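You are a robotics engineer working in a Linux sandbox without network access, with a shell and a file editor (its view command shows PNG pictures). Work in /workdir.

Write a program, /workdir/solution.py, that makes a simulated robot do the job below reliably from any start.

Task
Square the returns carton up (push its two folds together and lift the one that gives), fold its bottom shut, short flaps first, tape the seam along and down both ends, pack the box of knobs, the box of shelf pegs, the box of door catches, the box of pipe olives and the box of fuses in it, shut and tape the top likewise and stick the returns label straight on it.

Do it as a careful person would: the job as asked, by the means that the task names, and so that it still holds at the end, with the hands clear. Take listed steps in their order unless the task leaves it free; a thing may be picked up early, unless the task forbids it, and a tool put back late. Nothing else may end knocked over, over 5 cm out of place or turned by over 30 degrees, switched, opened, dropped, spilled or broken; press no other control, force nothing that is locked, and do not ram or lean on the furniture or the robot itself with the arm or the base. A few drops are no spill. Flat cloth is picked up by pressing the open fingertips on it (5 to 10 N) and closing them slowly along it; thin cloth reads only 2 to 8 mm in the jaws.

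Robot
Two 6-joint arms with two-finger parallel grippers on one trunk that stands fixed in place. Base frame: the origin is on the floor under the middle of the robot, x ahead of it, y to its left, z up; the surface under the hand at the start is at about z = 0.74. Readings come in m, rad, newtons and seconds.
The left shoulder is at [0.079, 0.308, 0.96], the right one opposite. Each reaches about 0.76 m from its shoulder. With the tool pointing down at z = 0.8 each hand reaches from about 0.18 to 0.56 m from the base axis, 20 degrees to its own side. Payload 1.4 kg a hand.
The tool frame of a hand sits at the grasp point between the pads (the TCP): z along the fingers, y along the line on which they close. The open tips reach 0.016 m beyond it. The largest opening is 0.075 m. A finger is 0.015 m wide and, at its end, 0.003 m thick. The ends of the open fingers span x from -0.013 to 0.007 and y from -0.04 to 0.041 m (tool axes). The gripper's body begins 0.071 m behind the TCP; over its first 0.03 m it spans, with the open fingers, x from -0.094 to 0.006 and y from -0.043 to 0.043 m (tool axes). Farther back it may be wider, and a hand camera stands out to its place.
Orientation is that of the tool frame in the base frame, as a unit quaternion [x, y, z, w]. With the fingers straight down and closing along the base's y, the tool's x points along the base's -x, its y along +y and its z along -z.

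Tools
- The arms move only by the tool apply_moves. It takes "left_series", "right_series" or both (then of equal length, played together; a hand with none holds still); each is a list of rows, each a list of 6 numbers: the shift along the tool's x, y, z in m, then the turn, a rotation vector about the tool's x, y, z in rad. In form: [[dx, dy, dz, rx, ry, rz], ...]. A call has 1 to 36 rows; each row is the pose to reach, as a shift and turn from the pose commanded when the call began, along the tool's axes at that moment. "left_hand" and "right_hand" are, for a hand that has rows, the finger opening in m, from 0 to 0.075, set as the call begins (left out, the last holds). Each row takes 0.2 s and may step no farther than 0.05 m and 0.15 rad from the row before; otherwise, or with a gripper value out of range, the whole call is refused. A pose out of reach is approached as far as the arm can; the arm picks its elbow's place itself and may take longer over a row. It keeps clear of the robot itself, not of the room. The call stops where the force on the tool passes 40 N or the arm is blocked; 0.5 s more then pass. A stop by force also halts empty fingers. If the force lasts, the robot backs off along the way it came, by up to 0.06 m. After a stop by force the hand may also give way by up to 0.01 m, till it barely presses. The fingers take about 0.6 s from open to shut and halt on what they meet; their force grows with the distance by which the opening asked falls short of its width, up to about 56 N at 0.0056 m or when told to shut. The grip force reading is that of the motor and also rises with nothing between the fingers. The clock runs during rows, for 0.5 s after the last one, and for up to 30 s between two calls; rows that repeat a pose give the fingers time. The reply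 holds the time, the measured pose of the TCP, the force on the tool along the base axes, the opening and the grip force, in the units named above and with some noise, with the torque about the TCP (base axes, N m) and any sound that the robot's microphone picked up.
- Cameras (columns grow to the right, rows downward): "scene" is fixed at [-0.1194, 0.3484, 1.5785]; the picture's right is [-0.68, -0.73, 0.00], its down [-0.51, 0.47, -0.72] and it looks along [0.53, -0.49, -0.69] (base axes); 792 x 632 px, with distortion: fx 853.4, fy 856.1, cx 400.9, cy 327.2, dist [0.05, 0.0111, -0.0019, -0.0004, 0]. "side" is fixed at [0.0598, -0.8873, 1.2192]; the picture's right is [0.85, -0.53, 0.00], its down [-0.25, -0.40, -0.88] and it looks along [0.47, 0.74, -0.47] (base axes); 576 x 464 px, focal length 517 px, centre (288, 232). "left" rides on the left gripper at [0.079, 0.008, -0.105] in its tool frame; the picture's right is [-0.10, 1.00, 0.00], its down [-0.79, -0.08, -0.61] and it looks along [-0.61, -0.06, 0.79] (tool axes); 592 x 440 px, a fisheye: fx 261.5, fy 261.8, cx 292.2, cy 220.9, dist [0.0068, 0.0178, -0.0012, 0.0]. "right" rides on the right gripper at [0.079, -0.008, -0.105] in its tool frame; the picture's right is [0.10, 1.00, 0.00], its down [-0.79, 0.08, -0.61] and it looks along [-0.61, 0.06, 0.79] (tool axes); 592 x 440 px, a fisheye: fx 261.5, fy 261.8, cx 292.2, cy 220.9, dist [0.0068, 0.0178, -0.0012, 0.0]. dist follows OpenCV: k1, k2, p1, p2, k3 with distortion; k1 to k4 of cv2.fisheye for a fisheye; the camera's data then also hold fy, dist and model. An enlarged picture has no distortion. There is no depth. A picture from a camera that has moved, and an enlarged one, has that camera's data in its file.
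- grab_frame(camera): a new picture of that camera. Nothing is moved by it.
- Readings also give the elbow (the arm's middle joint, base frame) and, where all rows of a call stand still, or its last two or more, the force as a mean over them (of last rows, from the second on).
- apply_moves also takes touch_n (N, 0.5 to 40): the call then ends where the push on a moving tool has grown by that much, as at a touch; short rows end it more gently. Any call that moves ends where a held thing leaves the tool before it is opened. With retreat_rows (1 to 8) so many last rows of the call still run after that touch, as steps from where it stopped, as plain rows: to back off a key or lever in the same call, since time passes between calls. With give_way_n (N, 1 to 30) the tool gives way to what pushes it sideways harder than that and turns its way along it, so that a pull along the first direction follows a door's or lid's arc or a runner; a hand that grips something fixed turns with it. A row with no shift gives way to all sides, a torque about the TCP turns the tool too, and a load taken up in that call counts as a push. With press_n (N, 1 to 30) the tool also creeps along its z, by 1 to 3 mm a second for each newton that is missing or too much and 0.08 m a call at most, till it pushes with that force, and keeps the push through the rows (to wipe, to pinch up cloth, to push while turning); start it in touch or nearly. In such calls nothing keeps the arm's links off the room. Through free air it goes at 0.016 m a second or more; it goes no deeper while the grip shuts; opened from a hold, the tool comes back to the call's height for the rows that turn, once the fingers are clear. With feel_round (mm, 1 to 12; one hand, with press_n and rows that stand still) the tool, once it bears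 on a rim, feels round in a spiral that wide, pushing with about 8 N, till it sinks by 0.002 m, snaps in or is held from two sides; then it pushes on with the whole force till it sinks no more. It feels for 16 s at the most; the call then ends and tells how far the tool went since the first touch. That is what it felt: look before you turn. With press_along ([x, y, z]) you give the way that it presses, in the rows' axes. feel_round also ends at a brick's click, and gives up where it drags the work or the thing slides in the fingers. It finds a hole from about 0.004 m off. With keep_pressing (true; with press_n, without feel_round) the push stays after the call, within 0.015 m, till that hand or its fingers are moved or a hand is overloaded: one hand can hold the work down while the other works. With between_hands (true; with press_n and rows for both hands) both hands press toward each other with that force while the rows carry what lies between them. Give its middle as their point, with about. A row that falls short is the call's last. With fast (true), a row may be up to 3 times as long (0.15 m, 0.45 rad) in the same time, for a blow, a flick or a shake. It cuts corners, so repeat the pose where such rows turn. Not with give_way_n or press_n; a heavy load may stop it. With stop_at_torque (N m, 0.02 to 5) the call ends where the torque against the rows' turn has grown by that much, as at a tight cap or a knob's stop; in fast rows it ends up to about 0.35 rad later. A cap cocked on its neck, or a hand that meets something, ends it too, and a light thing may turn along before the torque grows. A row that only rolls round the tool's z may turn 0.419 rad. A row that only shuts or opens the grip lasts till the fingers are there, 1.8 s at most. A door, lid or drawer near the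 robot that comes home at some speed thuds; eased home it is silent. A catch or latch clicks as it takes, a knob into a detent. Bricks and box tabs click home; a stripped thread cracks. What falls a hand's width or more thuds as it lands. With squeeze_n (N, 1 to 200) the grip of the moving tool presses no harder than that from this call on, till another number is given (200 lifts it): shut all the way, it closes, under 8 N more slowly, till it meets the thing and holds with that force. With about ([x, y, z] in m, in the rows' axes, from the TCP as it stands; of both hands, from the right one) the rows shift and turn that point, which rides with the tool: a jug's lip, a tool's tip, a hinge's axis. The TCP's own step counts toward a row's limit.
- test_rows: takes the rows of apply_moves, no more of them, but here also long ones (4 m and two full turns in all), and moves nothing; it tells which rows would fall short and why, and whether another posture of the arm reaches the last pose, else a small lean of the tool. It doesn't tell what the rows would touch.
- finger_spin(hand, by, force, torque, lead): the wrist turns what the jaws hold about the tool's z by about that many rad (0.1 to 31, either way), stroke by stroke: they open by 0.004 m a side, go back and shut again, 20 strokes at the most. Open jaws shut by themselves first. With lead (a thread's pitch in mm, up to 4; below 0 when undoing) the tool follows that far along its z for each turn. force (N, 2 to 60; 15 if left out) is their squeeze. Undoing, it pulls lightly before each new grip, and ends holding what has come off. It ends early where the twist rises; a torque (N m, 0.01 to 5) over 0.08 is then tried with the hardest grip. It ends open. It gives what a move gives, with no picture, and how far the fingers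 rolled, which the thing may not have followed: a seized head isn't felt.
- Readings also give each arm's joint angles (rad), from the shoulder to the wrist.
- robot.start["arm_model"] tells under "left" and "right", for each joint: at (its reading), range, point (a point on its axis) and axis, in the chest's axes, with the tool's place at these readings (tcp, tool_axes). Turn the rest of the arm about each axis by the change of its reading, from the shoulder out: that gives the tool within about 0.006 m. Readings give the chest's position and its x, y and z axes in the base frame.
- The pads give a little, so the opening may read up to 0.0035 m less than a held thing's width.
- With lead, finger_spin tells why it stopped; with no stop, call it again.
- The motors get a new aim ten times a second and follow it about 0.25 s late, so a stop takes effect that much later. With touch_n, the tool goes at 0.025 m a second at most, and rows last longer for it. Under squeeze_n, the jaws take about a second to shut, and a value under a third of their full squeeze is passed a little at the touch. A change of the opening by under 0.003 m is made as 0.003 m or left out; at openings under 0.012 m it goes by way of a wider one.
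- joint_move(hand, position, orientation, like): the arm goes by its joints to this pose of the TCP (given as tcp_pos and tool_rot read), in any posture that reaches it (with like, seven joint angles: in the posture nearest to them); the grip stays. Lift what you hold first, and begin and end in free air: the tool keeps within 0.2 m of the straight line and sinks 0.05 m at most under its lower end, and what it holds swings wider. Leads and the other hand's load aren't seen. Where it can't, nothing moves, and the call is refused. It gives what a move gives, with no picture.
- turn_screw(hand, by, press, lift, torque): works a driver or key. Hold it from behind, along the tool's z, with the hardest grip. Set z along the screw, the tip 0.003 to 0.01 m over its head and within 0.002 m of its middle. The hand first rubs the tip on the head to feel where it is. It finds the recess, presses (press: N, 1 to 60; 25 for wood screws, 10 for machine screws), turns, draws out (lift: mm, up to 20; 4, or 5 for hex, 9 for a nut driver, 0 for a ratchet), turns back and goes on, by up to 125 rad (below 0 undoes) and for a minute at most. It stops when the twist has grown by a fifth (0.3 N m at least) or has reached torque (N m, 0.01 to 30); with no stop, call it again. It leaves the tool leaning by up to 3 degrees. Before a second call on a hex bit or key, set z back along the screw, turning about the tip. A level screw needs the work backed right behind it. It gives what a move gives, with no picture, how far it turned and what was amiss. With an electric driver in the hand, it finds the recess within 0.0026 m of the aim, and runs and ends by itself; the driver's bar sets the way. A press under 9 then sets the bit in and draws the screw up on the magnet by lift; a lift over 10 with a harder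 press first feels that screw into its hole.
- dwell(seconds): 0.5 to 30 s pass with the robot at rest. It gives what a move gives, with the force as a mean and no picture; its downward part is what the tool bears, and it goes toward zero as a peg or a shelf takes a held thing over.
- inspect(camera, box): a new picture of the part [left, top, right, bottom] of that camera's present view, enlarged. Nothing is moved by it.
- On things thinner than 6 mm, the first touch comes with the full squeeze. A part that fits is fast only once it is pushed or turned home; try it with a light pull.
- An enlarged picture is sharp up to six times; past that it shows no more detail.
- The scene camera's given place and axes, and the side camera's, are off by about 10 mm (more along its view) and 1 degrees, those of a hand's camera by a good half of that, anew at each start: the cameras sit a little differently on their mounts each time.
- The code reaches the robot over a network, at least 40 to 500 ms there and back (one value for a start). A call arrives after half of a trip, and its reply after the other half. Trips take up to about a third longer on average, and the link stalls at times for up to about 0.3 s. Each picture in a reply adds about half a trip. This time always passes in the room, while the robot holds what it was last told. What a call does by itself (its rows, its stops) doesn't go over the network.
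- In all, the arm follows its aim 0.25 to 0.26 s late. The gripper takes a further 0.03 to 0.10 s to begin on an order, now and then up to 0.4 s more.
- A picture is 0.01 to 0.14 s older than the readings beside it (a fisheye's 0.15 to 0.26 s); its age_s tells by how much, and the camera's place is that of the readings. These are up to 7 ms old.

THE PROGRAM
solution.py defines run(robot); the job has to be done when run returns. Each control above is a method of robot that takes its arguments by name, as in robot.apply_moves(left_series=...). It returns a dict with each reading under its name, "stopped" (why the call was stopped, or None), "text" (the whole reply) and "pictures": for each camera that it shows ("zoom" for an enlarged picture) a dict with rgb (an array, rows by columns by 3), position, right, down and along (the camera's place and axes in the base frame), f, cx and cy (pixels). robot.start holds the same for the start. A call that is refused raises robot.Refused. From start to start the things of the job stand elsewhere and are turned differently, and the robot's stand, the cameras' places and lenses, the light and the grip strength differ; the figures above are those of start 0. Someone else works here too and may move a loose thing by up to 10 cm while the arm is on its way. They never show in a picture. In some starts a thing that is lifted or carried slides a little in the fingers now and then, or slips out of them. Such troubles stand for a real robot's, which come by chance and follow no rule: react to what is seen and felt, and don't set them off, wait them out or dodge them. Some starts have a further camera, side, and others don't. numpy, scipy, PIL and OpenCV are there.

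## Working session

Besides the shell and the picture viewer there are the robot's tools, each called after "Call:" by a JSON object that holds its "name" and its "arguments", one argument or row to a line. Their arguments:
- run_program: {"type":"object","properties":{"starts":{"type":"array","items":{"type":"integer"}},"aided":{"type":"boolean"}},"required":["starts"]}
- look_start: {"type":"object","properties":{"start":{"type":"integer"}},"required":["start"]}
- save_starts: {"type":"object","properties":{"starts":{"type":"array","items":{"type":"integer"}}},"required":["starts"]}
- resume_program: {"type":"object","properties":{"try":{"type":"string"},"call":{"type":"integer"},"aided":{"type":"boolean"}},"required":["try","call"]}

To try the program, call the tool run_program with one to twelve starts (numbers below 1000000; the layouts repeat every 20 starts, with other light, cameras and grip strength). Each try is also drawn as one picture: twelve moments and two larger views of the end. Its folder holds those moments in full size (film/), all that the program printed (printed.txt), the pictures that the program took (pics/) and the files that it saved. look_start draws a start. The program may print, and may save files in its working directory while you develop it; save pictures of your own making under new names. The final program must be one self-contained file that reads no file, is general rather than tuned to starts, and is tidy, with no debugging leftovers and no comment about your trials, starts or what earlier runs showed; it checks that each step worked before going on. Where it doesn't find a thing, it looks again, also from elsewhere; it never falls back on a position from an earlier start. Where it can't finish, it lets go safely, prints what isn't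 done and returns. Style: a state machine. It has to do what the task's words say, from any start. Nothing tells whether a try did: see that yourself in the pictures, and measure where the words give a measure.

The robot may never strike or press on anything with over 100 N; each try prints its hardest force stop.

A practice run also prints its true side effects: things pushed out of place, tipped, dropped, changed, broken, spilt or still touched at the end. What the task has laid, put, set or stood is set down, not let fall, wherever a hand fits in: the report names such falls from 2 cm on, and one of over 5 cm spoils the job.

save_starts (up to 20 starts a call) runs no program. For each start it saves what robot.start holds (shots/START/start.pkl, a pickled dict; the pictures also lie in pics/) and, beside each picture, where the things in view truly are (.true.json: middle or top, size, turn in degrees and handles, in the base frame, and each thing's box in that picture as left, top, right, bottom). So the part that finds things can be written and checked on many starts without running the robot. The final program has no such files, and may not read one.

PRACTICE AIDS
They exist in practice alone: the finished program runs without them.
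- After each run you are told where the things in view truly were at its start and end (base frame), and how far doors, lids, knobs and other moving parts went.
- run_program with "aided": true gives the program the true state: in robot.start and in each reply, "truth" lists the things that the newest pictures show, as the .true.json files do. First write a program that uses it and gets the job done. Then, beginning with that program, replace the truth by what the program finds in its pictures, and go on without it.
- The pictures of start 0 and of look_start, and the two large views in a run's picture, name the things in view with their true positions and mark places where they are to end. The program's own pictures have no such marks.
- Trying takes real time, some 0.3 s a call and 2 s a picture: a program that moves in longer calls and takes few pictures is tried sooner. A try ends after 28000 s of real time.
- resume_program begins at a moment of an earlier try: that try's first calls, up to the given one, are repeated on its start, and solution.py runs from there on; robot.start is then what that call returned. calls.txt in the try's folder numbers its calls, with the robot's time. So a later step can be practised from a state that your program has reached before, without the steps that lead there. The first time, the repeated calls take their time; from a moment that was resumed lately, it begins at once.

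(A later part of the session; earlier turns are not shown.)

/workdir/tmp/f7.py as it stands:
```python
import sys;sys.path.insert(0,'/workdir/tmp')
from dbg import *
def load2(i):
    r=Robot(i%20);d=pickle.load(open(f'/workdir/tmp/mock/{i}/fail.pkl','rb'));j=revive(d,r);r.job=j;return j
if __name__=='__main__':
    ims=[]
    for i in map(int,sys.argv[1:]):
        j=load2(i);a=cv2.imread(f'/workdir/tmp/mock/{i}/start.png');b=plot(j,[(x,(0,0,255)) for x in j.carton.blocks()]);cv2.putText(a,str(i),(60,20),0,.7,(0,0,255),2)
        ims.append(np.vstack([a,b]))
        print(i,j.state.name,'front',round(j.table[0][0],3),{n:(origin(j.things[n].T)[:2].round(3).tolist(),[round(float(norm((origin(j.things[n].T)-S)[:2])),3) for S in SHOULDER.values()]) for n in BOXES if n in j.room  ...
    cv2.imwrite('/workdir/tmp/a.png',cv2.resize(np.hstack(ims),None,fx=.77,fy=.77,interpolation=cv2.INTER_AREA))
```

```bash
cd /workdir && cat src/g_bench.py
```

```text
# ----------------------------------------------------------------------------
# What all steps share: looking, making way, picking up and putting down.
# ----------------------------------------------------------------------------
SURE = 0.66


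class Moved(Trouble):
    """A thing is not where it was when the step was planned."""


def best(score, why, least=0.0):
    """The index of the best of some choices, if that is good enough."""
    k = int(np.argmax(score))
    note(f"  plan {why}: {score[k]:.4f} ({int((score > least).sum())} of {len(score)})")  # DEV
    if score[k] < least:
        raise Trouble(f"the arms can't {why}")
    return k


def hovering(T, by=0.06):
    """A tool drawn off its work, half up and half back."""
    return shifted(T, times(by, unit(Z - axis(T, 2))))


def over(T, by):
    """The same, but in the plane of the jaws."""
    up = Z - times(axis(T, 1) @ Z, axis(T, 1))
    return shifted(T, times(by, unit(up - axis(T, 2))))


def gazes(target, distances):
    """Tool poses from which a hand's camera has a point in plain sight, beside the fingers."""
    azimuth, height, roll, far = choices(rad(np.arange(0, 360, 20)), rad([28, 42, 56, 70, 84]),
                                         rad(np.arange(0, 360, 30)), distances)
    ray = aimed(azimuth, math.pi / 2 - height, roll)
    return pose(target - times(far, ray[..., 2]), ray @ rot(X, rad(-22))) @ inv(HAND_CAMERA)


def downward(Q, poses):
    """The worth of looking from above."""
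    return 3 * along(poses @ HAND_CAMERA, rot(X, rad(22))[:, 2]) @ -Z


class Bench(Motion):
    """The robot at its bench, and what it knows of the things there."""

    def __init__(self, robot):
        super().__init__(robot)
        self.things = {}
        self.holding = {}
        self.taken_from = {}
        self.missed = []

    @property
    def carton(self):
        return self.eyes.carton

    def whim(self, shape):
        """A little chance for the scores of some choices, so that a step that failed is tried another way."""
        tries = self.tries[self.state]
        return 0.002 * min(tries, 3) * np.random.default_rng(tries).random(shape)

    def misses(self, name, grips):
        """How often a thing has been missed with a grip much like each of some."""
        return sum(np.all(np.less(gap(grips, grip), [[0.015], [0.3]]), 0) for missed, grip in self.missed if missed == name)

    def enter(self, name, thing):
        """Notes where a thing lies."""
        self.things[name] = thing
        self.room[name] = thing.bounds()

    def screens(self, *but):
        """What may hide a thing from a camera."""
        return self.blocks((*FIXTURES, "card", "unseen", *but))

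    def swept(self, hand, poses, width=0.0):
        """The balls of an arm in all of some poses."""
        middles, radii = self.arms[hand].balls(self.arms[hand].linkage.inverse(poses.reshape(-1, 4, 4))[0], width)
        return middles.reshape(-1, 3), np.tile(radii, len(middles))

    def vantage(self, hand, target, other, distances=(0.3, 0.38, 0.46), worth=None, solid=()):
        """A pose near the present one from which to look at a point, clear of the other arm's balls.
        Where there is none, the hand's parking pose."""
        arm = self.arms[hand]
        poses = gazes(target, distances)
        room = self.rate(hand, poses, arm.width, solid=solid, held=arm.held, other=other and (other[0], other[1] + 0.012))
        poses, room = poses[room > 0.01, 0], room[room > 0.01]
        if not len(poses):
            return PARKED[hand]
        Q = arm.linkage.inverse(poses)[0]
        score = 60 * np.minimum(room, 0.03) - 0.5 * joint_distance(Q, arm.joints) + 0.8 * axis(poses, 2) @ -Z
        score += 3 * np.minimum(SIDE[hand] * (origin(poses)[:, 1] - target[1]), 0.2)
        return poses[np.argmax(score + (worth(Q, poses) if worth else 0))]

    def approach(self, hand, poses, width=None, margin=0.025, sweep=()):
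        """Takes a hand to the first of some poses. Before that, the other arm gets out of the way of all
        of them, and of the blocks that the work will sweep through."""
        arm, idle, poses = self.arms[hand], self.arms[OTHER[hand]], poses.reshape(-1, 4, 4)
        widest, sweep = max(arm.width, width or 0), [(T, half + 0.02) for T, half in sweep]
        way = self.way(hand, poses[0], widest, None, margin / 2)
        middles, radii = self.swept(hand, poses if way is None else chained(arm.linkage.forward(way[::-3]), poses), widest)
        if gaps_of(idle.balls(), [*self.blocks(FIXTURES), *sweep], other=(middles, radii + 0.024)) < 0.01:
            aside = self.vantage(idle.hand, origin(self.carton.T), (middles, radii + 0.018), solid=sweep)
            blocked = self.ways({idle.hand: aside}, {idle.hand: idle.width}, margin) is None
            self.travel(PARKED if blocked else {idle.hand: aside})
        self.travel({hand: poses[0]}, None if width is None else {hand: width}, margin)

    def retreat(self, hands):
        """Draws some hands off their work, each the way that is the freest and keeps off the other arm."""
        paths = {}
        for arm in map(self.arms.get, hands):
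            T, other = arm.goal, self.arms[OTHER[arm.hand]]
            home, away = (unit(way * (1, 1, 0)) for way in (SHOULDER[arm.hand] - origin(T), origin(T) - origin(other.goal)))
            ways = chained(hovering(T), backed(T, 0.05), raised(T, 0.06), shifted(T, 0.04 * (Z + [home, away])), raised(T, 0.02))
            apart = off_balls(*arm.balls(arm.linkage.inverse(ways)[0]), *other.balls())
            score = np.minimum(self.rate(arm.hand, ways[:, None], arm.width, held=arm.held), 0.02) + 0.5 * np.minimum(apart, 0.035)
            paths[arm.hand] = ways[np.argmax(score)]
        if paths:
            self.move(paths, speed=0.12)

    def make_way(self, hand, blocks):
        """Parks an arm if it is in one of some blocks."""
        if gaps_of(self.arms[hand].balls(), blocks) < 0:
            self.travel({hand: PARKED[hand]})

    def face(self, hand, points, normal, least):
        """Takes a hand's camera to where it sees some points of a surface, near enough to its normal (a cosine)."""
        def worth(Q, poses):
            eyes = origin(poses @ HAND_CAMERA)
            return 10 * (np.minimum(unit(eyes - middle) @ normal, least) - screened(eyes[:, None], points, self.carton.blocks()).mean(1))

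        middle = points.mean(0)
        self.travel({hand: self.vantage(hand, middle, self.arms[OTHER[hand]].balls(), (0.22, 0.28, 0.36), worth)})

    def stand_back(self, hands=HANDS):
        """Takes hands to where they see the carton."""
        def worth(Q, poses):
            """The arm is not to hide the carton from the scene camera."""
            middles, radii = self.arms[hand].balls(Q)
            return 300 * self.whim(len(Q)) - 2.5 * behind(origin(self.eyes.fixed["scene"].T), points, middles, radii).mean(-1)

        target, points, goals = origin(self.carton.T), corners(self.carton.blocks()[1::3] + self.carton.blocks()[::3]), {}
        for hand in hands:
            other = OTHER[hand]
            balls = self.swept(other, goals[other], OPEN) if other in goals else self.arms[other].balls()
            goals[hand] = self.vantage(hand, target, balls, worth=worth)
        self.travel(goals)

    def views(self, P, hands=HANDS):
        """New views of some points, from the fixed cameras and from the hands that face them."""
        views = [self.eyes.take(name, P) for name in self.eyes.fixed]
        for arm in map(self.arms.get, hands):
            rays = unit(at(inv(arm.linkage.camera(arm.joints)), P))
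            if np.mean((rays[:, 2] > 0.55) & (rays[:, 1] < 0.3)) > 0.15:
                views.append(self.eyes.take(arm.hand))
        return views

    def shapes(self):
        """The shapes that the carton may have come to."""
        return [self.carton]

    def watch(self, hands=HANDS, sure=0.68):
        """Looks at the carton. Where too little of its outline is as expected, searches for it, also in other shapes.
        Either way up it has much the same outline, so both are tried while it is being turned over."""
        views, others = self.views(corners(self.carton.blocks()), hands), self.screens("carton")
        fit = self.eyes.fit(views, others)
        self.show("watch", views, fit)  # DEV
        if fit.share < sure:
            views = [self.eyes.take(name) for name in self.eyes.fixed] + [view for view in views if view.camera in HANDS]
            fit = self.seek(views, others, self.shapes(), fit)
        if self.state is State.TURN and abs(axis(fit.thing.T, 2)[2]) > 0.9:
            fit = self.rival(views, others, fit, fit.thing.placed(fit.thing.T @ pose(R=rot(X, math.pi))).grounded())
        fit = self.unfold(views, others, fit)
        if fit.share < 0.5 or fit.count < 40:
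            raise Trouble("the carton isn't seen")
        self.eyes.believe(fit)
        for view, T in zip(views, fit.cameras):
            view.T = T
        self.views_seen = views

    def seek(self, views, others, shapes, fit):
        """The best fit of the carton in any of some shapes, anywhere near."""
        known = self.eyes.carton, self.eyes.cov.copy()
        for shape, reach, turn in [(shape, *how) for how in ((0.14, 36), (0.2, 88)) for shape in shapes]:
            if turn > 36 and fit.share > 0.65:
                break
            tilt = 0.08 if np.abs(Z @ shape.T[:3, :3]).max() < 0.99 else 0.004
            loose = carton_doubt(0.01, 0.06, 0.1, dict.fromkeys(range(4), 0.15), height=0.003 + 0.1 * tilt, tilt=tilt)
            for guess in search(views[-3:], shape, reach, rad(np.arange(-turn, turn + 1, 4)), 3):
                self.eyes.expect(guess, loose)
                trial = self.eyes.fit(views, others, starts=(16, 4))
                if trial.evidence > fit.evidence + 10:
                    fit, known = trial, (guess, self.eyes.cov.copy())
            if fit.share > 0.85:
                break
        self.eyes.carton, self.eyes.cov = known
        self.show("seek", views, fit)  # DEV
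        return fit

    def unfold(self, views, others, fit):
        """A better fit, where one of the upper flaps stands otherwise than it was thought to."""
        met, carton = np.concatenate(fit.met), fit.thing
        for side in range(4):
            own = met[fit.part == 3 * side + 1]
            if len(own) < 6 or np.mean(own > 0.3) > 0.7:
                continue
            angles = rad(np.arange(-20, 116 if self.state > State.STAND else 32, 4))
            scores = [sum(evidence(Outline(view, carton.folded([side], angle), others).met(1.5)) for view in views)
                      for angle in angles]
            carton = carton.folded([side], angles[int(np.argmax(scores))])
        if max(abs(angle - fit.thing.flaps[key]) for key, angle in carton.flaps.items()) < rad(6):
            return fit
        return self.rival(views, others, fit, carton)

    def rival(self, views, others, fit, carton):
        """The better of a fit and that of the carton in another shape."""
        known = self.eyes.carton, self.eyes.cov.copy()
        self.eyes.expect(carton, carton_doubt(0.004, 0.03, 0.03, dict.fromkeys(range(4), 0.06), height=0.002))
        trial = self.eyes.fit(views, others, starts=(8, 1))
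        self.show("rival", views, trial)  # DEV
        if trial.evidence > fit.evidence + 5:
            return trial
        self.eyes.carton, self.eyes.cov = known
        return fit

    def confirm_carton(self, hands=HANDS):
        """Looks at the carton once more before touching it."""
        before = self.carton.T
        self.eyes.loosen(carton_doubt(0.003, 0.015, 0.005))
        self.watch(hands)
        distance, angle = gap(before, self.carton.T)
        if distance > 0.02 or angle > 0.15:
            raise Moved("the carton has moved")

    def find(self, name):
        """Searches the table for a thing, from one place after another."""
        thing, hunch, likely = self.things[name], None, None
        middle = at(thing.T, thing.heart)
        self.room.pop(name, None)
        for reach, offset in ((0.15, NOWHERE), (0.2, 0.05 * X), (0.2, -0.05 * X), (0.7, 0.15 * Y), (0.7, -0.15 * Y), (0.7, 0.1 * X)):
            target = at(hunch.T, hunch.heart) if hunch else middle + offset
            hand = "left" if target[1] > -0.1 else "right"
            self.make_way(OTHER[hand], [block(pose(target + 0.2 * Z), 0.2, 0.2, 0.4)])
            self.travel({hand: self.vantage(hand, target, self.arms[OTHER[hand]].balls(), (0.24, 0.3, 0.38), downward)})
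            views = [self.eyes.take(camera) for camera in (*self.eyes.fixed, hand)]
            spans = [np.clip(middle[i] + vec(-reach, reach), *limits) for i, limits in enumerate(self.table)]
            found, merit = self.eyes.locate(thing.postures(), views, *spans, self.screens())
            self.show("find " + name, views, self.eyes.last)  # DEV
            again = found and hunch and gap(found.T, hunch.T)[0] < 0.012
            if merit > SURE and (again or np.array_equal(found.size, thing.postures()[0].size)):
                return self.enter(name, found)
            hunch, likely = (None, found) if again else (found, likely)
        self.enter(name, likely or thing)
        if not likely:
            raise Trouble(f"the {name} can't be found")

    def confirm(self, name, hand):
        """Looks at a thing from close by, before it is touched or after it has been put down."""
        thing = self.things[name]
        views = self.views(corners(thing.bounds()), [hand])
        fit = self.eyes.refine(thing, views, doubt(0.005, 0.1, 0.003), self.screens(name), starts=(30, 4, 1))
        self.show("confirm " + name, views, fit)  # DEV
        if fit.merit > 0.58:
            self.enter(name, fit.thing.placed(level(fit.thing.T, origin(thing.T)[2])))
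        else:
            self.find(name)
        distance, angle = gap(thing.T, self.things[name].T)
        return distance < 0.02 and angle < 0.3

    def grasp(self, hand, name, grip, opening, skew=0.0, squeeze=None):
        """Grips a thing with the tool at a pose in the thing's frame; a skewed grip turns it into line."""
        def place():
            return self.things[name].T @ pose(R=rot(Z, skew)) @ grip

        self.approach(hand, chained(over(place(), 0.07), place()), opening)
        arm = self.arms[hand]
        if not self.confirm(name, hand) or arm.linkage.inverse(over(place(), vec(0.04, 0)))[1].min() < 0:
            raise Moved(f"the {name} isn't where it was thought to be")
        thing = self.things[name]
        self.taken_from.setdefault(name, thing.T)
        self.missed.append((name, grip))
        self.move({hand: over(place(), 0.04)})
        self.settle(hand)
        self.move({hand: place()}, speed=0.07)
        self.settle(hand)
        off = self.off_course(hand)
        if off[2] > 0.008 or abs(off @ axis(arm.goal, 1)) > 0.01 or norm(off) > 0.016:
            arm.relax()
            self.move({hand: over(place(), 0.05)})
            raise Trouble(f"the {hand} hand doesn't get down round the {name}")
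        self.grip({hand: 0}, squeeze_n=squeeze or thing.squeeze)
        across, size = np.abs(axis(grip, 1)), 2 * thing.bounds()[0][1]
        if arm.width > across @ size + 0.002:
            self.move({hand: raised(arm.goal, 0.003)}, hold=4)
        if not size[np.argmax(across)] - 0.008 < arm.width < across @ size + 0.008:
            self.grip({hand: opening})
            raise Trouble(f"the {hand} hand has missed the {name}")
        self.missed.pop()
        off, jaws = self.off_course(hand), axis(arm.goal, 1)
        grip, balls = shifted(grip, along(inv(thing.T), off - (off @ jaws) * jaws)), thing.balls()
        arm.take(thing.weight, at(inv(grip), thing.middle), np.column_stack([at(inv(grip), balls[:, :3]), balls[:, 3]]))
        self.holding[hand] = name, grip, arm.width
        del self.room[name]

    def pick(self, hand, name, grip, opening, skew=0.0):
        self.grasp(hand, name, grip, opening, skew)
        self.move({hand: over(self.arms[hand].goal, 0.05)})
        self.check_hold(hand)

    def check_hold(self, hand):
        name, _, width = self.holding[hand]
        if self.arms[hand].width < width - self.things[name].play:
            raise Slipped(f"the {name} has slipped in the {hand} hand")

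    def release(self, hand, place, opening):
        """Opens the hand where the thing that it holds has come to rest."""
        name = self.holding.pop(hand)[0]
        self.arms[hand].let_go()
        self.grip({hand: opening})
        self.enter(name, self.things[name].placed(place))

    def put(self, hand, place, opening):
        """Carries what a hand holds to a place on the table and leaves it there."""
        T = place @ self.holding[hand][1]
        self.approach(hand, chained(over(T, 0.05), T), margin=0.018)
        self.check_hold(hand)
        self.move({hand: chained(raised(T, 0.02), raised(T, 0.008))})
        self.leave(hand, place, opening)

    def leave(self, hand, place, opening):
        name, grip, _ = self.holding[hand]
        self.move({hand: raised(place @ grip, -0.003)}, speed=0.04)
        self.release(hand, place, opening)
        self.move({hand: over(place @ grip, vec(0.03, 0.07))}, speed=0.15, hold=1)
        self.confirm(name, hand)

    def room_at(self, thing, places, but=(), also=()):
        """How far a thing would be from everything else at some places; below zero also where it overhangs."""
        P = at(places[:, None], spread(thing.placed(pose()).bounds()))
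        foot, (low, high) = P[:, -25:, :2], np.transpose(self.table)
        room = np.minimum(foot - low, high - foot).min((1, 2)) - 0.005
        on = room > 0
        room[on] = off_blocks(P[on], [*self.blocks((*FIXTURES, *but)), *also]).min(1)
        return room
```

```bash
cd /workdir && sed -n 1,112p src/d_things.py; cat src/e_sight.py | sed -n 60,260p
```

```text
# ----------------------------------------------------------------------------
# The things of the job. Colours are ranges of brightness, hue (degrees) and strength; see class View.
# ----------------------------------------------------------------------------
class Colour:
    def __init__(self, bright, hue, strength):
        self.bright, self.hue, self.strength = bright, hue, strength

    def __call__(self, tones):
        """How well some tones fit, from 0 to 1."""
        def within(value, low, high, soft):
            return np.clip(np.minimum(value - low, high - value) / soft + 0.5, 0, 1)

        bright, red, yellow = np.moveaxis(tones, -1, 0)
        half = (self.hue[1] - self.hue[0]) / 2
        hue = wrap(deg(np.arctan2(yellow, red)) - self.hue[0] - half, 360)
        return (within(bright, *self.bright, 0.3) * within(hue, -half - 4, half + 4, 8)
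                * within(np.hypot(red, yellow), *self.strength, 0.1))


class Thing:
    """Something made of blocks, with most of its colour round its heart. The parts named in round are drums."""
    round = ()
    heart = NOWHERE
    period = math.pi

    def __init__(self, T, size, colour):
        self.T, self.size, self.colour = T, np.asarray(size), colour

    def placed(self, T):
        thing = object.__new__(type(self))
        thing.__dict__.update(self.__dict__, T=T)
        return thing

    def moved(self, by):
        return self.placed(nudged(self.T, by))

    def postures(self):
        """The thing in each of the ways that it can lie on the table."""
        return [self]

    def blocks(self):
        return [block(self.T, *self.size)]

    def bounds(self):
        """Blocks to keep clear of; the first is the part that is gripped."""
        return self.blocks()

    def seamless(self):
        """For each block, those of its faces (-x, +x, -y, +y, -z, +z) whose edges don't show."""
        return np.zeros((len(self.blocks()), 6), bool)

    def surface(self, tones):
        """How much some tones look like the thing."""
        return self.colour(tones)

    def likeness(self, inner, outer, part):
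        """How much the tones on the two sides of a step in a picture look like those at the thing's edge."""
        return self.colour(inner) * (1 - self.colour(outer))

    def merit(self, fit):
        """How surely a fit shows the thing, from 0 to 1."""
        return fit.share


# The tape gun's frame: origin in the roller's middle, x from the handle to the roller, y toward the roll,
# z up when it lies on its side plate.
GUN_HEIGHT, ROLLER = 0.029, 0.012
GUN_MIDDLE, HANDLE, HUB = vec(-0.14, 0.045, 0), vec(-0.233, 0.0335, 0), vec(-0.106, 0.059, 0)
RED = Colour((3.2, 5.4), (20, 44), (0.7, 3))
TAPE = Colour((3.4, 5.4), (54, 74), (0.78, 3))


class Gun(Thing):
    round = (1, 2)
    heart = HUB
    period = 2 * math.pi
    weight, middle, squeeze, play = 4.0, GUN_MIDDLE, 200, 0.0025

    def __init__(self):
        super().__init__(pose((0, 0, TABLE + GUN_HEIGHT)), (0.31, 0.02, 0.058), RED)

    def blocks(self):
        return [block(self.T @ pose(HANDLE), 0.124, 0.019, 0.028),
                block(self.T @ pose(HUB), 0.073, 0.073, 0.05), block(self.T @ pose(HUB), 0.1075, 0.1075, 0.048)]

    def bounds(self):
        return [block(self.T @ pose(HANDLE), 0.124, 0.02, 0.03), block(self.T @ pose((-0.072, 0.05, 0)), 0.168, 0.124, 0.058)]

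    def balls(self):
        return np.array([(0, 0, z, 0.013) for z in (-0.016, 0.016)] + [(-0.035, 0.015, 0, 0.026)]
                        + [(*(HUB + 0.027 * heading(a)), 0.031) for a in np.arange(6) * math.pi / 3]
                        + [(x, HANDLE[1], 0, 0.018) for x in (-0.18, -0.215, -0.25, -0.282)])

    def likeness(self, inner, outer, part):
        return np.where(part == 2, TAPE(inner), RED(inner) * (1 - RED(outer)))

    def merit(self, fit):
        """The roll looks alike from all sides, so the handle has to be seen."""
        handle = np.concatenate(fit.met)[fit.part == 0] > 0.3
        return min(fit.share, 0.2 + handle.sum() / (len(handle) + 2))


class HeldGun(Gun):
    """The gun in the fingers. It is moved along its own axes, and turned about the grip."""

    def __init__(self, tool, grip):
        super().__init__()
        self.T, self.pivot = tool @ inv(grip), pose(origin(grip))

    def moved(self, by):

    def inside(self, uv, margin=3):
        ok = (uv > margin).all(-1) & (uv < self.size - 1 - margin).all(-1)
        if self.fisheye:
            ok &= norm(uv - self.centre) < self.size[0] / 2 - 8 - margin
        return ok

    def read(self, uv):
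        """The tones at some places."""
        flat = np.ascontiguousarray(uv.reshape(-1, 2), np.float32)
        rows = np.resize(flat, (len(flat) // 1000 + 1, 1000, 2))
        out = cv2.remap(self.tone, rows, None, cv2.INTER_LINEAR, borderMode=cv2.BORDER_REPLICATE)
        return out.reshape(-1, 3)[:len(flat)].reshape(*uv.shape[:-1], 3)

    def hidden(self, P, blocks=()):
        """Which points lie behind the robot or behind one of some blocks."""
        return behind(origin(self.T), P, self.screen[:, :3], self.screen[:, 3]) | screened(origin(self.T), P, blocks)

    def sample(self, P, blocks=()):
        """The tones at some points, and which of those are in sight."""
        uv = self.project(P)
        return self.read(uv), self.inside(uv) & ~self.hidden(P.reshape(-1, 3), blocks).reshape(P.shape[:-1])

    def ridges(self, reach):
        """For eight directions, how much more of an edge lies within some pixels of each place than is usual there."""
        smooth = cv2.GaussianBlur(self.tone, (0, 0), 1.0)
        gx, gy = (cv2.Sobel(smooth, cv2.CV_32F, k, 1 - k) / 8 for k in (1, 0))
        xx, xy, yy = (cv2.GaussianBlur(dot(a, b), (0, 0), 1.5) for a, b in ((gx, gx), (gx, gy), (gy, gy)))
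        out = []
        for angle in np.arange(8) * math.pi / 4:
            across = np.maximum(0, (xx - yy) * math.cos(angle) + 2 * xy * math.sin(angle) - 0.6 * (xx + yy))
            near = cv2.dilate(across / (0.4 * (xx + yy) + 1e-4), np.ones((2 * reach + 1,) * 2))
            out.append(near - cv2.blur(near, (8 * reach + 1,) * 2))
        return np.array(out)


def rim(half, eye, step):
    """Points of a drum's rim on the end that faces an eye, with the ways along the rim and into the drum."""
    out = heading(np.linspace(0, 2 * math.pi, max(12, int(6.3 * half[0] / step)), endpoint=False))
    return out * half[0] + Z * half[2] * np.sign(eye[2]), np.cross(Z, out), -out


def contour(half, eye, step, seamless):
    """Points of a block's outline as an eye sees it, with the ways along the outline and into the block."""
    found = []
    for a, b, sa, sb in EDGES:
        c = 3 - a - b
        n = int(2 * half[c] / step + 0.3)
        if (sa * eye[a] > half[a]) != (sb * eye[b] > half[b]) and half[c] > 0.004 \
                and not seamless[2 * a + (sa > 0)] and not seamless[2 * b + (sb > 0)]:
            edge = np.zeros((3, n, 3))
            edge[0, :, a], edge[0, :, b], edge[1, :, c] = sa * half[a], sb * half[b], 1
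            edge[2] = -edge[0] / math.hypot(half[a], half[b])
            edge[0, :, c] = ((np.arange(n) + 0.5) * 2 / max(n, 1) - 1) * half[c]
            found.append(edge)
    return np.concatenate(found + [np.zeros((3, 0, 3))], 1)


class Outline:
    """Points on the edges of a thing that a camera sees, with the normals that point off the thing."""

    def __init__(self, view, thing, others=(), spacing=9):
        blocks, seamless, found = thing.blocks(), thing.seamless(), []
        for i, (T, half) in enumerate(blocks):
            eye = (origin(view.T) - origin(T)) @ T[:3, :3]
            step = min(max(0.004, spacing * norm(eye) / min(view.f[0], 1000)), half.max() / 3)
            found.append(rim(half, eye, step) if i in thing.round else contour(half, eye, step, seamless[i]))
        part = np.concatenate([np.full(len(edges[0]), i) for i, edges in enumerate(found)])
        local, ahead, inward = (np.concatenate(v) for v in zip(*found))
        T = np.array([T for T, _ in blocks])[part]
        P = at(T, local)
        uv = view.project(P)
        normal = unit(view.project(P + 1e-3 * along(T, ahead)) - uv)[:, ::-1] * (1, -1)
        normal = times(-np.sign(dot(view.project(P + 1e-3 * along(T, inward)) - uv, normal) + 1e-12), normal)
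        solid = [b for i, b in enumerate(blocks) if i not in thing.round]
        keep = view.inside(uv) & ~view.hidden(P, [*solid, *others])
        self.view, self.thing = view, thing
        self.part, self.local, self.P, self.uv, self.normal = (v[keep] for v in (part, local, P, uv, normal))
        self.scale = view.f[0] / norm(self.P - origin(view.T))
        self.blur = np.hypot(0.6, 0.0008 * self.scale)

    def slopes(self, changes):
        """How many pixels each point moves off the thing as the camera is nudged, and as the thing's parts change."""
        g = columns(*(dot(self.view.project(self.P + 1e-5 * e) - self.uv, self.normal) / 1e-5 for e in (X, Y, Z)))
        camera = -np.hstack([g, np.cross(self.P - origin(self.view.T), g)])
        return camera, dot(at(changes[:, self.part], self.local), g).T

    def steps(self, reach):
        """For each point, the likeliest steps in the picture across its edge: how far off they lie and their weights."""
        pitch = np.maximum(0.7, 0.0005 * self.scale)
        n = int(np.clip(np.max(reach / pitch, initial=0), 6, 90)) + 6
        across = np.arange(-n, n + 1) * pitch[:, None]
        line = self.uv[:, None] + across[..., None] * self.normal[:, None]
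        tangent = self.normal[:, ::-1] * (1, -1) * pitch[:, None]
        tones = np.mean([self.view.read(line + k * tangent[:, None]) for k in (-5, -2.5, 0, 2.5, 5)], 0)
        slope = norm(ndimage.gaussian_filter1d(tones, 1.1, axis=1, order=1) * (1, 1.5, 1.5))
        low, mid, high = slope[:, 5:-7], slope[:, 6:-6], slope[:, 7:-5]
        place = across[:, 6:-6] + pitch[:, None] * np.clip((high - low) / (2 * (2 * mid - low - high) + 1e-9), -0.5, 0.5)
        beside = ndimage.uniform_filter1d(tones, 3, axis=1)
        weight = (mid > low) & (mid >= high) & self.view.inside(line[:, 6:-6])
        weight = weight * mid ** 2 / (mid ** 2 + 0.014 ** 2)
        weight = weight * self.thing.likeness(beside[:, 2:-10], beside[:, 10:-2], self.part[:, None])
        best = np.argsort(-weight, axis=1)[:, :6]
        return np.take_along_axis(place, best, 1), np.take_along_axis(weight, best, 1)

    def tones(self):
        """For each point, the tones on the way from it to the thing's middle, and the one just outside it."""
        inward = self.view.project(origin(self.thing.T)) - self.uv
        inner = self.view.read(self.uv[:, None] + inward[:, None] * vec(0.12, 0.25, 0.45, 0.7)[:, None])
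        return inner, self.view.read(self.uv + times(2 + 0.003 * self.scale, self.normal))

    def met(self, slack=1.0):
        """How well each point lies on a step in the picture."""
        place, weight = self.steps(3 * slack * self.blur)
        return (weight * np.exp(-0.5 * (place / (1.3 * slack * self.blur[:, None])) ** 2)).max(1)


def evidence(met):
    """How much some points of an outline speak for it (above zero) or against it."""
    return float(np.log((met + 0.1) / 0.35).sum())


def consensus(J, place, weight, blur, mean, cov, starts):
    """The change that brings most points of an outline onto steps in the pictures, from several first guesses.
    Also gives what the pictures tell of that change, as an information matrix."""
    values, vectors = np.linalg.eigh(cov)
    root = (vectors * np.sqrt(np.maximum(values, 0)))[:, values > 1e-12]
    A, base = J @ root, J @ mean
    n = root.shape[1]
    z = np.random.default_rng(0).normal(size=(starts, n)) * np.linspace(0.3, 1.5, starts)[:, None]
    z[0] = np.linalg.lstsq(root, -mean, rcond=None)[0]
    spread = norm(A) * (0.5 if starts > 1 else 0)
    pairs = (A[:, :, None] * A[:, None, :]).reshape(len(A), n * n)
    for width in (1, 0.7, 0.5, 0.35, 0.25, 0.17, 0.1, 0.05, 0, 0, 0, 0):
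        sigma = np.hypot(1.3 * blur, width * spread)
        off = (place - (z @ A.T + base)[..., None]) / sigma[:, None]
        met = weight * np.exp(-0.5 * np.minimum(off * off, 50))
        share = met / (met.sum(2, keepdims=True) + 0.08)
        trust = 0.25 * share.sum(2) / sigma ** 2
        aim = dot(share, place) / (share.sum(2) + 1e-9) - base
        z = np.linalg.solve((trust @ pairs).reshape(-1, n, n) + np.eye(n), ((trust * aim) @ A)[..., None])[..., 0]
        if width == 0.17 and starts > 24:
            z = z[np.argsort(0.5 * dot(z, z) - 0.25 * np.log(1 + met.max(2) / 0.08).sum(1))[:starts // 2]]
    k = int(np.argmax(0.25 * np.log(1 + met.max(2) / 0.08).sum(1) - 0.5 * dot(z, z)))
    return mean + root @ z[k], (J.T * trust[k]) @ J


class Fit:
    """A thing fitted to its outlines in some views. The covariance is that of six nudges for each view's camera
    and then of the thing's own changes."""

    def __init__(self, views, thing, cov, others=(), starts=(40, 8, 1), first=None):
        cameras, n = [view.T for view in views], 6 * len(views)
        self.change = np.zeros(len(cov)) if first is None else np.concatenate([np.zeros(n), first])
        for count, share in zip(starts + (0,), (1, 0.4, 0.1, 0)[-len(starts) - 1:]):
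            self.thing = thing.moved(self.change[n:])
            for i, view in enumerate(views):
                view.T = nudged(cameras[i], self.change[6 * i:])
            outlines = [Outline(view, self.thing, others) for view in views]
            if not count:
                break
            parts = np.array([[T for T, _ in thing.moved(self.change[n:] + 1e-5 * e).blocks()]
                              for e in np.eye(len(cov) - n + 1, len(cov) - n)])
            rows = []
            for i, outline in enumerate(outlines):
                J = np.zeros((len(outline.uv), len(cov)))
                J[:, 6 * i:6 * i + 6], J[:, n:] = outline.slopes((parts[:-1] - parts[-1]) / 1e-5)
                rows.append((J, *outline.steps(3 * share * np.sqrt(dot(J @ cov, J))), outline.blur))
            step, self.information = consensus(*map(np.concatenate, zip(*rows)), -self.change, cov, count)
            self.change = self.change + step
        self.met = [outline.met() for outline in outlines]
        self.part = np.concatenate([outline.part for outline in outlines])
        self.count = len(self.part)
        self.share = float((np.concatenate(self.met) > 0.3).sum() / max(self.count, 1))
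        self.outlines = outlines
        self.merit = thing.merit(self) if self.count >= 12 else 0.0
        self.evidence = evidence(np.concatenate(self.met))
        self.cameras = [view.T for view in views]
        for view, T in zip(views, cameras):
            view.T = T


def search(views, thing, reach, turns, count=5):
    """The likeliest few places for a thing within some reach of where it is, turned about the vertical."""
    line = np.arange(-reach, reach + 1e-6, 0.01)
    shifts = np.hstack([*choices(line, line), np.zeros((len(line) ** 2, 1))])
    score = np.zeros((len(turns), len(shifts)))
    for view in views:
        ridges = view.ridges(int(np.clip(0.008 * view.f[0] / norm(origin(view.T) - origin(thing.T)), 3, 12)))
        screen, view.screen = view.screen, NO_BALLS
        for k, turn in enumerate(turns):
            outline = Outline(view, thing.placed(nudged(thing.T, vec(0, 0, 0, 0, 0, turn))), spacing=24)
            uv = view.project(outline.P + shifts[:, None])
            way = np.round(yaw_of(outline.normal) * 8 / math.pi).astype(int) % 8
            u, v = np.moveaxis(np.clip(uv, 0, view.size - 1).astype(int), -1, 0)
            score[k] += (ridges[way, v, u] * view.inside(uv)).sum(1)
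        view.screen = screen
    cube = score.reshape(len(turns), len(line), len(line))
    peaks = np.flatnonzero(cube == ndimage.maximum_filter(cube, 3))
    best = zip(*np.unravel_index(peaks[np.argsort(-score.flat[peaks])[:count]], score.shape))
    return [thing.placed(nudged(thing.T, np.append(shifts[i], (0, 0, turns[k])))) for k, i in best]
```

```bash
cd /workdir && grep -n -A48 "def locate" src/f_eyes.py; grep -n -A22 "def refine" src/f_eyes.py; ls runs/093_start28/see runs/093_start10/see | grep -i gun | tr '\n' ' '; echo; ls runs/092_start536/see runs/092_start534/see | grep -i "find\|gun" | tr '\n' ' '; cat tmp/g1.py; ls tmp/*.py | tr '\n' ' '
```

```text
194:    def locate(self, postures, views, x_range, y_range, others):
195-        """A thing found in one of its postures, of which the first is the likely one, or None; and how sure that is."""
196-        best, merit = None, 0.46
197-        for thing in postures:
198-            fits = self.candidates(thing, views, x_range, y_range, others)
199-            if fits:
200-                guess = max(fits, key=lambda fit: (fit.merit - 0.3) * math.sqrt(fit.count)).thing
201-                fit = max((self.refine(guess.placed(guess.T @ pose(guess.heart, rot(Z, turn)) @ pose(-guess.heart)), views,
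202-                                       doubt(0.004, 0.1), others, starts=(16, 1)) for turn in (0, -0.35, 0.35)),
203-                          key=lambda fit: fit.merit)
204-                if fit.merit > (merit + 0.04 if thing is postures[0] else max(merit + 0.08, 0.76)):
205-                    best, merit = thing.placed(level(fit.thing.T, origin(thing.T)[2])), fit.merit
206-                    self.last = fit  # DEV
207-            if merit > 0.88:
208-                break
209-        if not best: self.last = None  # DEV
210-        return best, merit
158:    def refine(self, thing, views, sigma, others=(), least=0.4, **options):
159-        """A thing other than the carton, fitted to the views that show it best."""
160-        P = corners(thing.blocks())
161-        rays = np.array([origin(view.T) for view in views]) - P.mean(0)
162-        worth = np.array([view.sample(P, others)[1].mean() ** 3 * math.sqrt(view.f[0]) for view in views])
163-        worth *= (0.3 + np.abs(unit(rays)[:, 2])) / norm(rays)
164-        views = [views[i] for i in np.argsort(-worth)[:3] if worth[i] >= least * worth.max()]
165-        play = [HAND_PLAY * (0.4 if view.camera in HANDS else 1) for view in views]
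166-        return Fit(views, thing, np.diag(np.concatenate([*play, sigma]) ** 2), others, **options)
167-
168-    def candidates(self, thing, views, x_range, y_range, others):
169-        """Fits of a thing where its colour shows within some bounds, at its height and turned any way."""
170-        step, z = 0.005, origin(thing.T)[2]
171-        P = ground(x_range, y_range, z, step)
172-        shown = mosaic(views, P, thing.colour, others, 3)
173-        blobs = ndimage.gaussian_filter(shown, 0.018 / step) - ndimage.gaussian_filter(shown, 0.06 / step)
174-        peaks = np.flatnonzero((blobs == ndimage.maximum_filter(blobs, 13)) & (blobs > max(0.01, 0.3 * blobs.max())))
175-        centred = thing.placed(pose(-thing.heart))
176-        body = np.concatenate([at(T, np.hstack(choices(*[np.linspace(-0.9, 0.9, 6)] * 2, [0])) * half)
177-                               for T, half in centred.blocks()[:2]])
178-        line = np.arange(-8, 9) * step
179-        dx, dy, yaw = choices(line, line, np.arange(0, thing.period, rad(10)))
180-        cells = np.moveaxis(at(lying(dx, dy, 0, yaw), body)[..., :2] / step + 50, -1, 0)
0044_034_locate_tape_gun.jpg 0056_043_confirm_tape_gun.jpg 0056_043_confirm_tape_gun.pkl 0073_045_find_tape_gun.jpg 0073_045_find_tape_gun.pkl 0080_047_confirm_tape_gun.jpg 0080_047_confirm_tape_gun.pkl 0102_049_confirm_tape_gun.jpg 0102_049_confirm_tape_gun.pkl 0109_051_find_tape_gun.jpg 0109_051_find_tape_gun.pkl 0117_053_find_tape_gun.jpg 0117_053_find_tape_gun.pkl 0126_055_confirm_tape_gun.jpg 0126_055_confirm_tape_gun.pkl 0131_057_find_tape_gun.jpg 0131_057_find_tape_gun.pkl 0154_059_confirm_tape_gun.jpg 0154_059_confirm_tape_gun.pkl 0159_061_find_tape_gun.jpg 0159_061_find_tape_gun.pkl 0182_063_confirm_tape_gun.jpg 0182_063_confirm_tape_gun.pkl 0187_065_find_tape_gun.jpg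 0187_065_find_tape_gun.pkl 0192_067_find_tape_gun.jpg 0192_067_find_tape_gun.pkl 0200_069_find_tape_gun.jpg 0200_069_find_tape_gun.pkl 0206_071_confirm_tape_gun.jpg 0206_071_confirm_tape_gun.pkl 0212_073_confirm_tape_gun.jpg 0212_073_confirm_tape_gun.pkl 0219_075_confirm_tape_gun.jpg 0219_075_confirm_tape_gun.pkl 0234_077_confirm_tape_gun.jpg 0234_077_confirm_tape_gun.pkl 0274_079_confirm_tape_gun.jpg 0274_079_confirm_tape_gun.pkl 0311_081_confirm_tape_gun.jpg 0311_081_confirm_tape_gun.pkl 0352_083_confirm_tape_gun.jpg 0352_083_confirm_tape_gun.pkl 0393_085_confirm_tape_gun.jpg 0393_085_confirm_tape_gun.pkl 0434_087_confirm_tape_gun.jpg 0434_087_confirm_tape_gun.pkl 0475_089_confirm_tape_gun.jpg 0475_089_confirm_tape_gun.pkl 0516_091_confirm_tape_gun.jpg 0516_091_confirm_tape_gun.pkl 0556_093_confirm_tape_gun.jpg 0556_093_confirm_tape_gun.pkl 0593_095_confirm_tape_gun.jpg 0593_095_confirm_tape_gun.pkl 0039_032_locate_tape_gun.jpg 0045_039_confirm_tape_gun.jpg 0045_039_confirm_tape_gun.pkl 0057_041_confirm_tape_gun.jpg 0057_041_confirm_tape_gun.pkl 0088_043_confirm_tape_gun.jpg 0088_043_confirm_tape_gun.pkl 0118_045_confirm_tape_gun.jpg 0118_045_confirm_tape_gun.pkl 0150_047_confirm_tape_gun.jpg 0150_047_confirm_tape_gun.pkl 0182_049_confirm_tape_gun.jpg 0182_049_confirm_tape_gun.pkl 0214_051_confirm_tape_gun.jpg 0214_051_confirm_tape_gun.pkl 0246_053_confirm_tape_gun.jpg 0246_053_confirm_tape_gun.pkl 0278_055_confirm_tape_gun.jpg 0278_055_confirm_tape_gun.pkl 0309_057_confirm_tape_gun.jpg 0309_057_confirm_tape_gun.pkl 0338_059_confirm_tape_gun.jpg 0338_059_confirm_tape_gun.pkl 0368_061_confirm_tape_gun.jpg 0368_061_confirm_tape_gun.pkl 0400_063_confirm_tape_gun.jpg 0400_063_confirm_tape_gun.pkl 0432_065_confirm_tape_gun.jpg 0432_065_confirm_tape_gun.pkl 0464_067_confirm_tape_gun.jpg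 0464_067_confirm_tape_gun.pkl 0496_069_confirm_tape_gun.jpg 0496_069_confirm_tape_gun.pkl 0528_071_confirm_tape_gun.jpg 0528_071_confirm_tape_gun.pkl 0559_073_confirm_tape_gun.jpg 0559_073_confirm_tape_gun.pkl 0589_075_confirm_tape_gun.jpg 0589_075_confirm_tape_gun.pkl 
0040_034_locate_tape_gun.jpg 0045_041_find_fuses.jpg 0045_041_find_fuses.pkl 0050_043_find_fuses.jpg 0050_043_find_fuses.pkl 0055_045_find_fuses.jpg 0055_045_find_fuses.pkl 0060_047_find_fuses.jpg 0060_047_find_fuses.pkl 0065_049_find_fuses.jpg 0065_049_find_fuses.pkl 0070_051_find_fuses.jpg 0070_051_find_fuses.pkl 0436_141_confirm_tape_gun.jpg 0436_141_confirm_tape_gun.pkl 0450_143_confirm_tape_gun.jpg 0450_143_confirm_tape_gun.pkl 0457_145_confirm_tape_gun.jpg 0457_145_confirm_tape_gun.pkl 1110_322_confirm_tape_gun.jpg 1110_322_confirm_tape_gun.pkl 1157_328_confirm_tape_gun.jpg 1157_328_confirm_tape_gun.pkl 1204_334_confirm_tape_gun.jpg 1204_334_confirm_tape_gun.pkl 1255_340_confirm_tape_gun.jpg 1255_340_confirm_tape_gun.pkl 1302_350_confirm_tape_gun.jpg 1302_350_confirm_tape_gun.pkl 1349_356_confirm_tape_gun.jpg 1349_356_confirm_tape_gun.pkl 1396_362_confirm_tape_gun.jpg 1396_362_confirm_tape_gun.pkl 1443_370_confirm_tape_gun.jpg 1443_370_confirm_tape_gun.pkl 0040_034_locate_tape_gun.jpg 0248_083_confirm_tape_gun.jpg 0248_083_confirm_tape_gun.pkl 0259_085_confirm_tape_gun.jpg 0259_085_confirm_tape_gun.pkl 0266_087_confirm_tape_gun.jpg 0266_087_confirm_tape_gun.pkl 0360_101_confirm_tape_gun.jpg 0360_101_confirm_tape_gun.pkl 0407_107_confirm_tape_gun.jpg 0407_107_confirm_tape_gun.pkl 0456_113_confirm_tape_gun.jpg 0456_113_confirm_tape_gun.pkl 0505_119_confirm_tape_gun.jpg 0505_119_confirm_tape_gun.pkl 0552_125_confirm_tape_gun.jpg 0552_125_confirm_tape_gun.pkl 0599_131_confirm_tape_gun.jpg 0599_131_confirm_tape_gun.pkl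 0646_137_confirm_tape_gun.jpg 0646_137_confirm_tape_gun.pkl import sys; sys.path.insert(0,'/workdir')
from devlib import *
d='runs/092_start536/pics/'
ims=[]
for n in ('423_right.png','401_scene.png','403_right.png'):
    c=load_pic(d+n)
    for z in (0.795,):
        ims.append(grid(ortho(c,z,0.45,0.9,-0.75,-0.35,0.0008),0.9,-0.35,0.0008,0.05))
cv2.imwrite('tmp/a.png',np.hstack(ims)[:,:,::-1])
tmp/agg.py tmp/c1.py tmp/c2.py tmp/c3.py tmp/c4.py tmp/coll.py tmp/d1.py tmp/dbg.py tmp/dev_a.py tmp/e.py tmp/e1.py tmp/e2.py tmp/e3.py tmp/e4.py tmp/e5.py tmp/e6.py tmp/e7.py tmp/e8.py tmp/e9.py tmp/e90.py tmp/e91.py tmp/e92.py tmp/e93.py tmp/e_force.py tmp/e_tow.py tmp/e_tow2.py tmp/e_turn.py tmp/ed1.py tmp/ed2.py tmp/ed3.py tmp/ed4.py tmp/ed5.py tmp/ed6.py tmp/ed7.py tmp/ed8.py tmp/ed9.py tmp/ends.py tmp/f1.py tmp/f2.py tmp/f3.py tmp/f4.py tmp/f5.py tmp/f7.py tmp/f8.py tmp/fake.py tmp/fl.py tmp/g.py tmp/g1.py tmp/g6.py tmp/g7.py tmp/g8.py tmp/g9.py tmp/k1.py tmp/l1.py tmp/lay.py tmp/lb1.py tmp/mk_drop.py tmp/mk_turn.py tmp/mkguns.py tmp/o.py tmp/p1.py tmp/p2.py tmp/p3.py tmp/p4.py tmp/pk.py tmp/pl.py tmp/q.py tmp/q1.py tmp/q2.py tmp/q3.py tmp/q4.py tmp/q5.py tmp/q6.py tmp/q7.py tmp/q8.py tmp/q9.py tmp/r1.py tmp/s1.py tmp/s2.py tmp/s3.py tmp/sites.py tmp/sites2.py tmp/sq1.py tmp/sq2.py tmp/sv.py tmp/t.py tmp/t1.py tmp/t2.py tmp/t3.py tmp/t4.py tmp/tapes.py tmp/tilt.py tmp/tow1.py tmp/tow2.py tmp/v.py tmp/v0.py tmp/v1.py tmp/v2.py tmp/v3.py tmp/v4.py tmp/w.py tmp/x1.py tmp/x_body.py tmp/x_probe.py tmp/x_sq.py tmp/x_turn.py 
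```

```bash
cd /workdir && cp bak/src_093/d_things.py src/ && sed -n 180,194p src/f_eyes.py && cat tmp/dbg.py && head -30 tmp/f8.py; grep -n "TRUTH\|see .*gun" runs/093_start28/trace.txt | cut -c1-230 | head -24; ls runs/093_start28/pics | wc -l; ls runs/092_start536/pics | wc -l
```

```text
        cells = np.moveaxis(at(lying(dx, dy, 0, yaw), body)[..., :2] / step + 50, -1, 0)
        fits = []
        for x, y, _ in P.reshape(-1, 3)[peaks[np.argsort(-blobs.flat[peaks])[:3]]]:
            patch = np.array([ground((x - 0.25, x + 0.25), (y - 0.25, y + 0.25), z + k * thing.size[2], step) for k in (-0.4, 0.4)])
            cover = ndimage.map_coordinates(mosaic(views, patch, thing.surface, others, 3).mean(0), cells, order=1).mean(1)
            for _ in range(4):
                k = int(np.argmax(cover))
                guess = thing.placed(lying(x + dx[k, 0], y + dy[k, 0], z, yaw[k, 0]) @ centred.T)
                fits.append(self.refine(guess, views, doubt(0.006, 0.12), others, starts=(16, 4)))
                cover[((np.hypot(dx - dx[k], dy - dy[k]) < 0.016) & (np.abs(wrap(yaw - yaw[k], thing.period)) < 0.4))[:, 0]] = 0
            if max(fit.merit for fit in fits) > 0.7:
                break
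        return fits

    def locate(self, postures, views, x_range, y_range, others):
import sys,os
sys.path.insert(0,'/workdir')
import mock as M
from mock import *
os.chdir('/workdir/tmp/mock/s')
def load(i):
    r=Robot(i);d=pickle.load(open(f'/workdir/tmp/mock/{i}/fail.pkl','rb'));j=revive(d,r);r.job=j;return j
import sys;sys.path.insert(0,'/workdir/tmp')
from f7 import *
j=load2(172);L=j.things[LABEL];print(origin(L.T).round(3),deg(yaw_of(axis(L.T,0))),origin(j.carton.T).round(3),deg(yaw_of(axis(j.carton.T,0))))
*style,side=LABEL_STYLES
taking=L.T@label_grip(*style)
for solid in (j.carton.blocks(),[]):
    peel=j.rate("left", chained(backed(taking, 0.045), taking, raised(taking, 0.1)), 0.03, [LABEL, "carton"], solid,touched=j.room[LABEL][1:])
    print(peel.reshape(4,10,2,2)[:,:,:,0].max(2).round(3))
c=j.carton
laying = raised(j.label_place(side, c) @ label_grip(*style, vec(CARRIED, LAID)), vec(0.08, 0.006))
lay = j.rate("left", chained(laying, backed(laying[:, 1:], 0.05)), 0.012, ["carton"], touched=c.blocks())
print(lay.reshape(4,10,4).max(2).round(3))
for far in (0.045,0.08):
  for T in shifted(c.T, far*heading(rad(np.arange(0,360,30)))):
    g=c.placed(T);print(far,origin(T).round(2),round(off_blocks(spread(g.blocks()[::3]), j.blocks((*FIXTURES, "carton"))).min(),3),round(0.04-j.overhang(g),3),j.rate_labelling(g)[0].max().round(3))
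28:  see locate tape gun [39] sc+le+ri+le+ri+le+ri+le+ri+le+ri+le+ri+le+ri+sc share 0.90 m 0.90 n 138 0.96/0.82 p [ 0.549 -0.577  0.768] yaw -12.5 TRUE [0.547, -0.571, 0.769] -13.0 0
40:  see confirm tape gun [45] sc+ri share 0.91 m 0.91 n 98 0.91 p [ 0.546 -0.577  0.768] yaw -12.5 TRUE [0.547, -0.571, 0.769] -13.0 0
51:  see confirm tape gun [57] sc+ri share 0.54 m 0.54 n 170 0.49/0.57 p [ 0.457 -0.552  0.768] yaw 166.2 TRUE [0.463, -0.525, 0.767] 167.0 176
53:  see find tape gun: nothing
55:  see find tape gun: nothing
57:  see find tape gun: nothing
59:  see find tape gun: nothing
61:  see find tape gun: nothing
63:  see find tape gun: nothing
78:TRUTH [{'name': 'red tape gun', 'centre': [0.463, -0.538, 0.767], 'size': [0.307, 0.125, 0.058], 'yaw': 165.0, 'tilt': 175, 'foot_top_z': [0.726, 0.809], 'handles': [[0.549, -0.578, 0.761]]}] believed True [ 0.548 -0.555  0.769
79:  see confirm tape gun [88] sc+ri share 0.58 m 0.58 n 109 0.58 p [ 0.455 -0.563  0.769] yaw 164.4 TRUE [0.463, -0.538, 0.767] 165.0 176
81:  see find tape gun: nothing
83:  see find tape gun: nothing
85:  see find tape gun: nothing
87:  see find tape gun: nothing
89:  see find tape gun: nothing
91:  see find tape gun: nothing
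96:  see confirm tape gun [118] sc+ri share 0.52 m 0.52 n 142 0.45/0.56 p [ 0.45  -0.569  0.768] yaw 162.3 TRUE [0.464, -0.55, 0.767] 164.0 175
98:  see find tape gun: nothing
100:  see find tape gun: nothing
102:  see find tape gun: nothing
104:  see find tape gun: nothing
106:  see find tape gun: nothing
108:  see find tape gun: nothing
556
686
```

```bash
cd /workdir && ./py - <<'E'
import cv2,numpy as np,glob
fs=['runs/093_start28/see/0057_041_confirm_tape_gun.jpg','runs/093_start28/see/0118_045_confirm_tape_gun.jpg']
ims=[cv2.imread(f) for f in fs]
cv2.imwrite('tmp/a.png',cv2.resize(np.vstack(ims),None,fx=1.3,fy=1.3))
E
ls runs/093_start28/pics | sed -n 60,100p | tr '\n' ' '; grep -n "load2\|def " tmp/f7.py | head; grep -l "images" tmp/*.py
```

```text
082_right.png 085_scene.json 085_scene.png 086_right.json 086_right.png 089_scene.json 089_scene.png 090_right.json 090_right.png 093_scene.json 093_scene.png 094_right.json 094_right.png 100_right.json 100_right.png 101_zoom.json 101_zoom.png 102_right.json 102_right.png 105_scene.json 105_scene.png 106_right.json 106_right.png 109_scene.json 109_scene.png 110_right.json 110_right.png 113_scene.json 113_scene.png 114_right.json 114_right.png 117_scene.json 117_scene.png 118_right.json 118_right.png 121_scene.json 121_scene.png 122_right.json 122_right.png 125_scene.json 125_scene.png 3:def load2(i):
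8:        j=load2(i);a=cv2.imread(f'/workdir/tmp/mock/{i}/start.png');b=plot(j,[(x,(0,0,255)) for x in j.carton.blocks()]);cv2.putText(a,str(i),(60,20),0,.7,(0,0,255),2)
tmp/c1.py
tmp/sv.py
```

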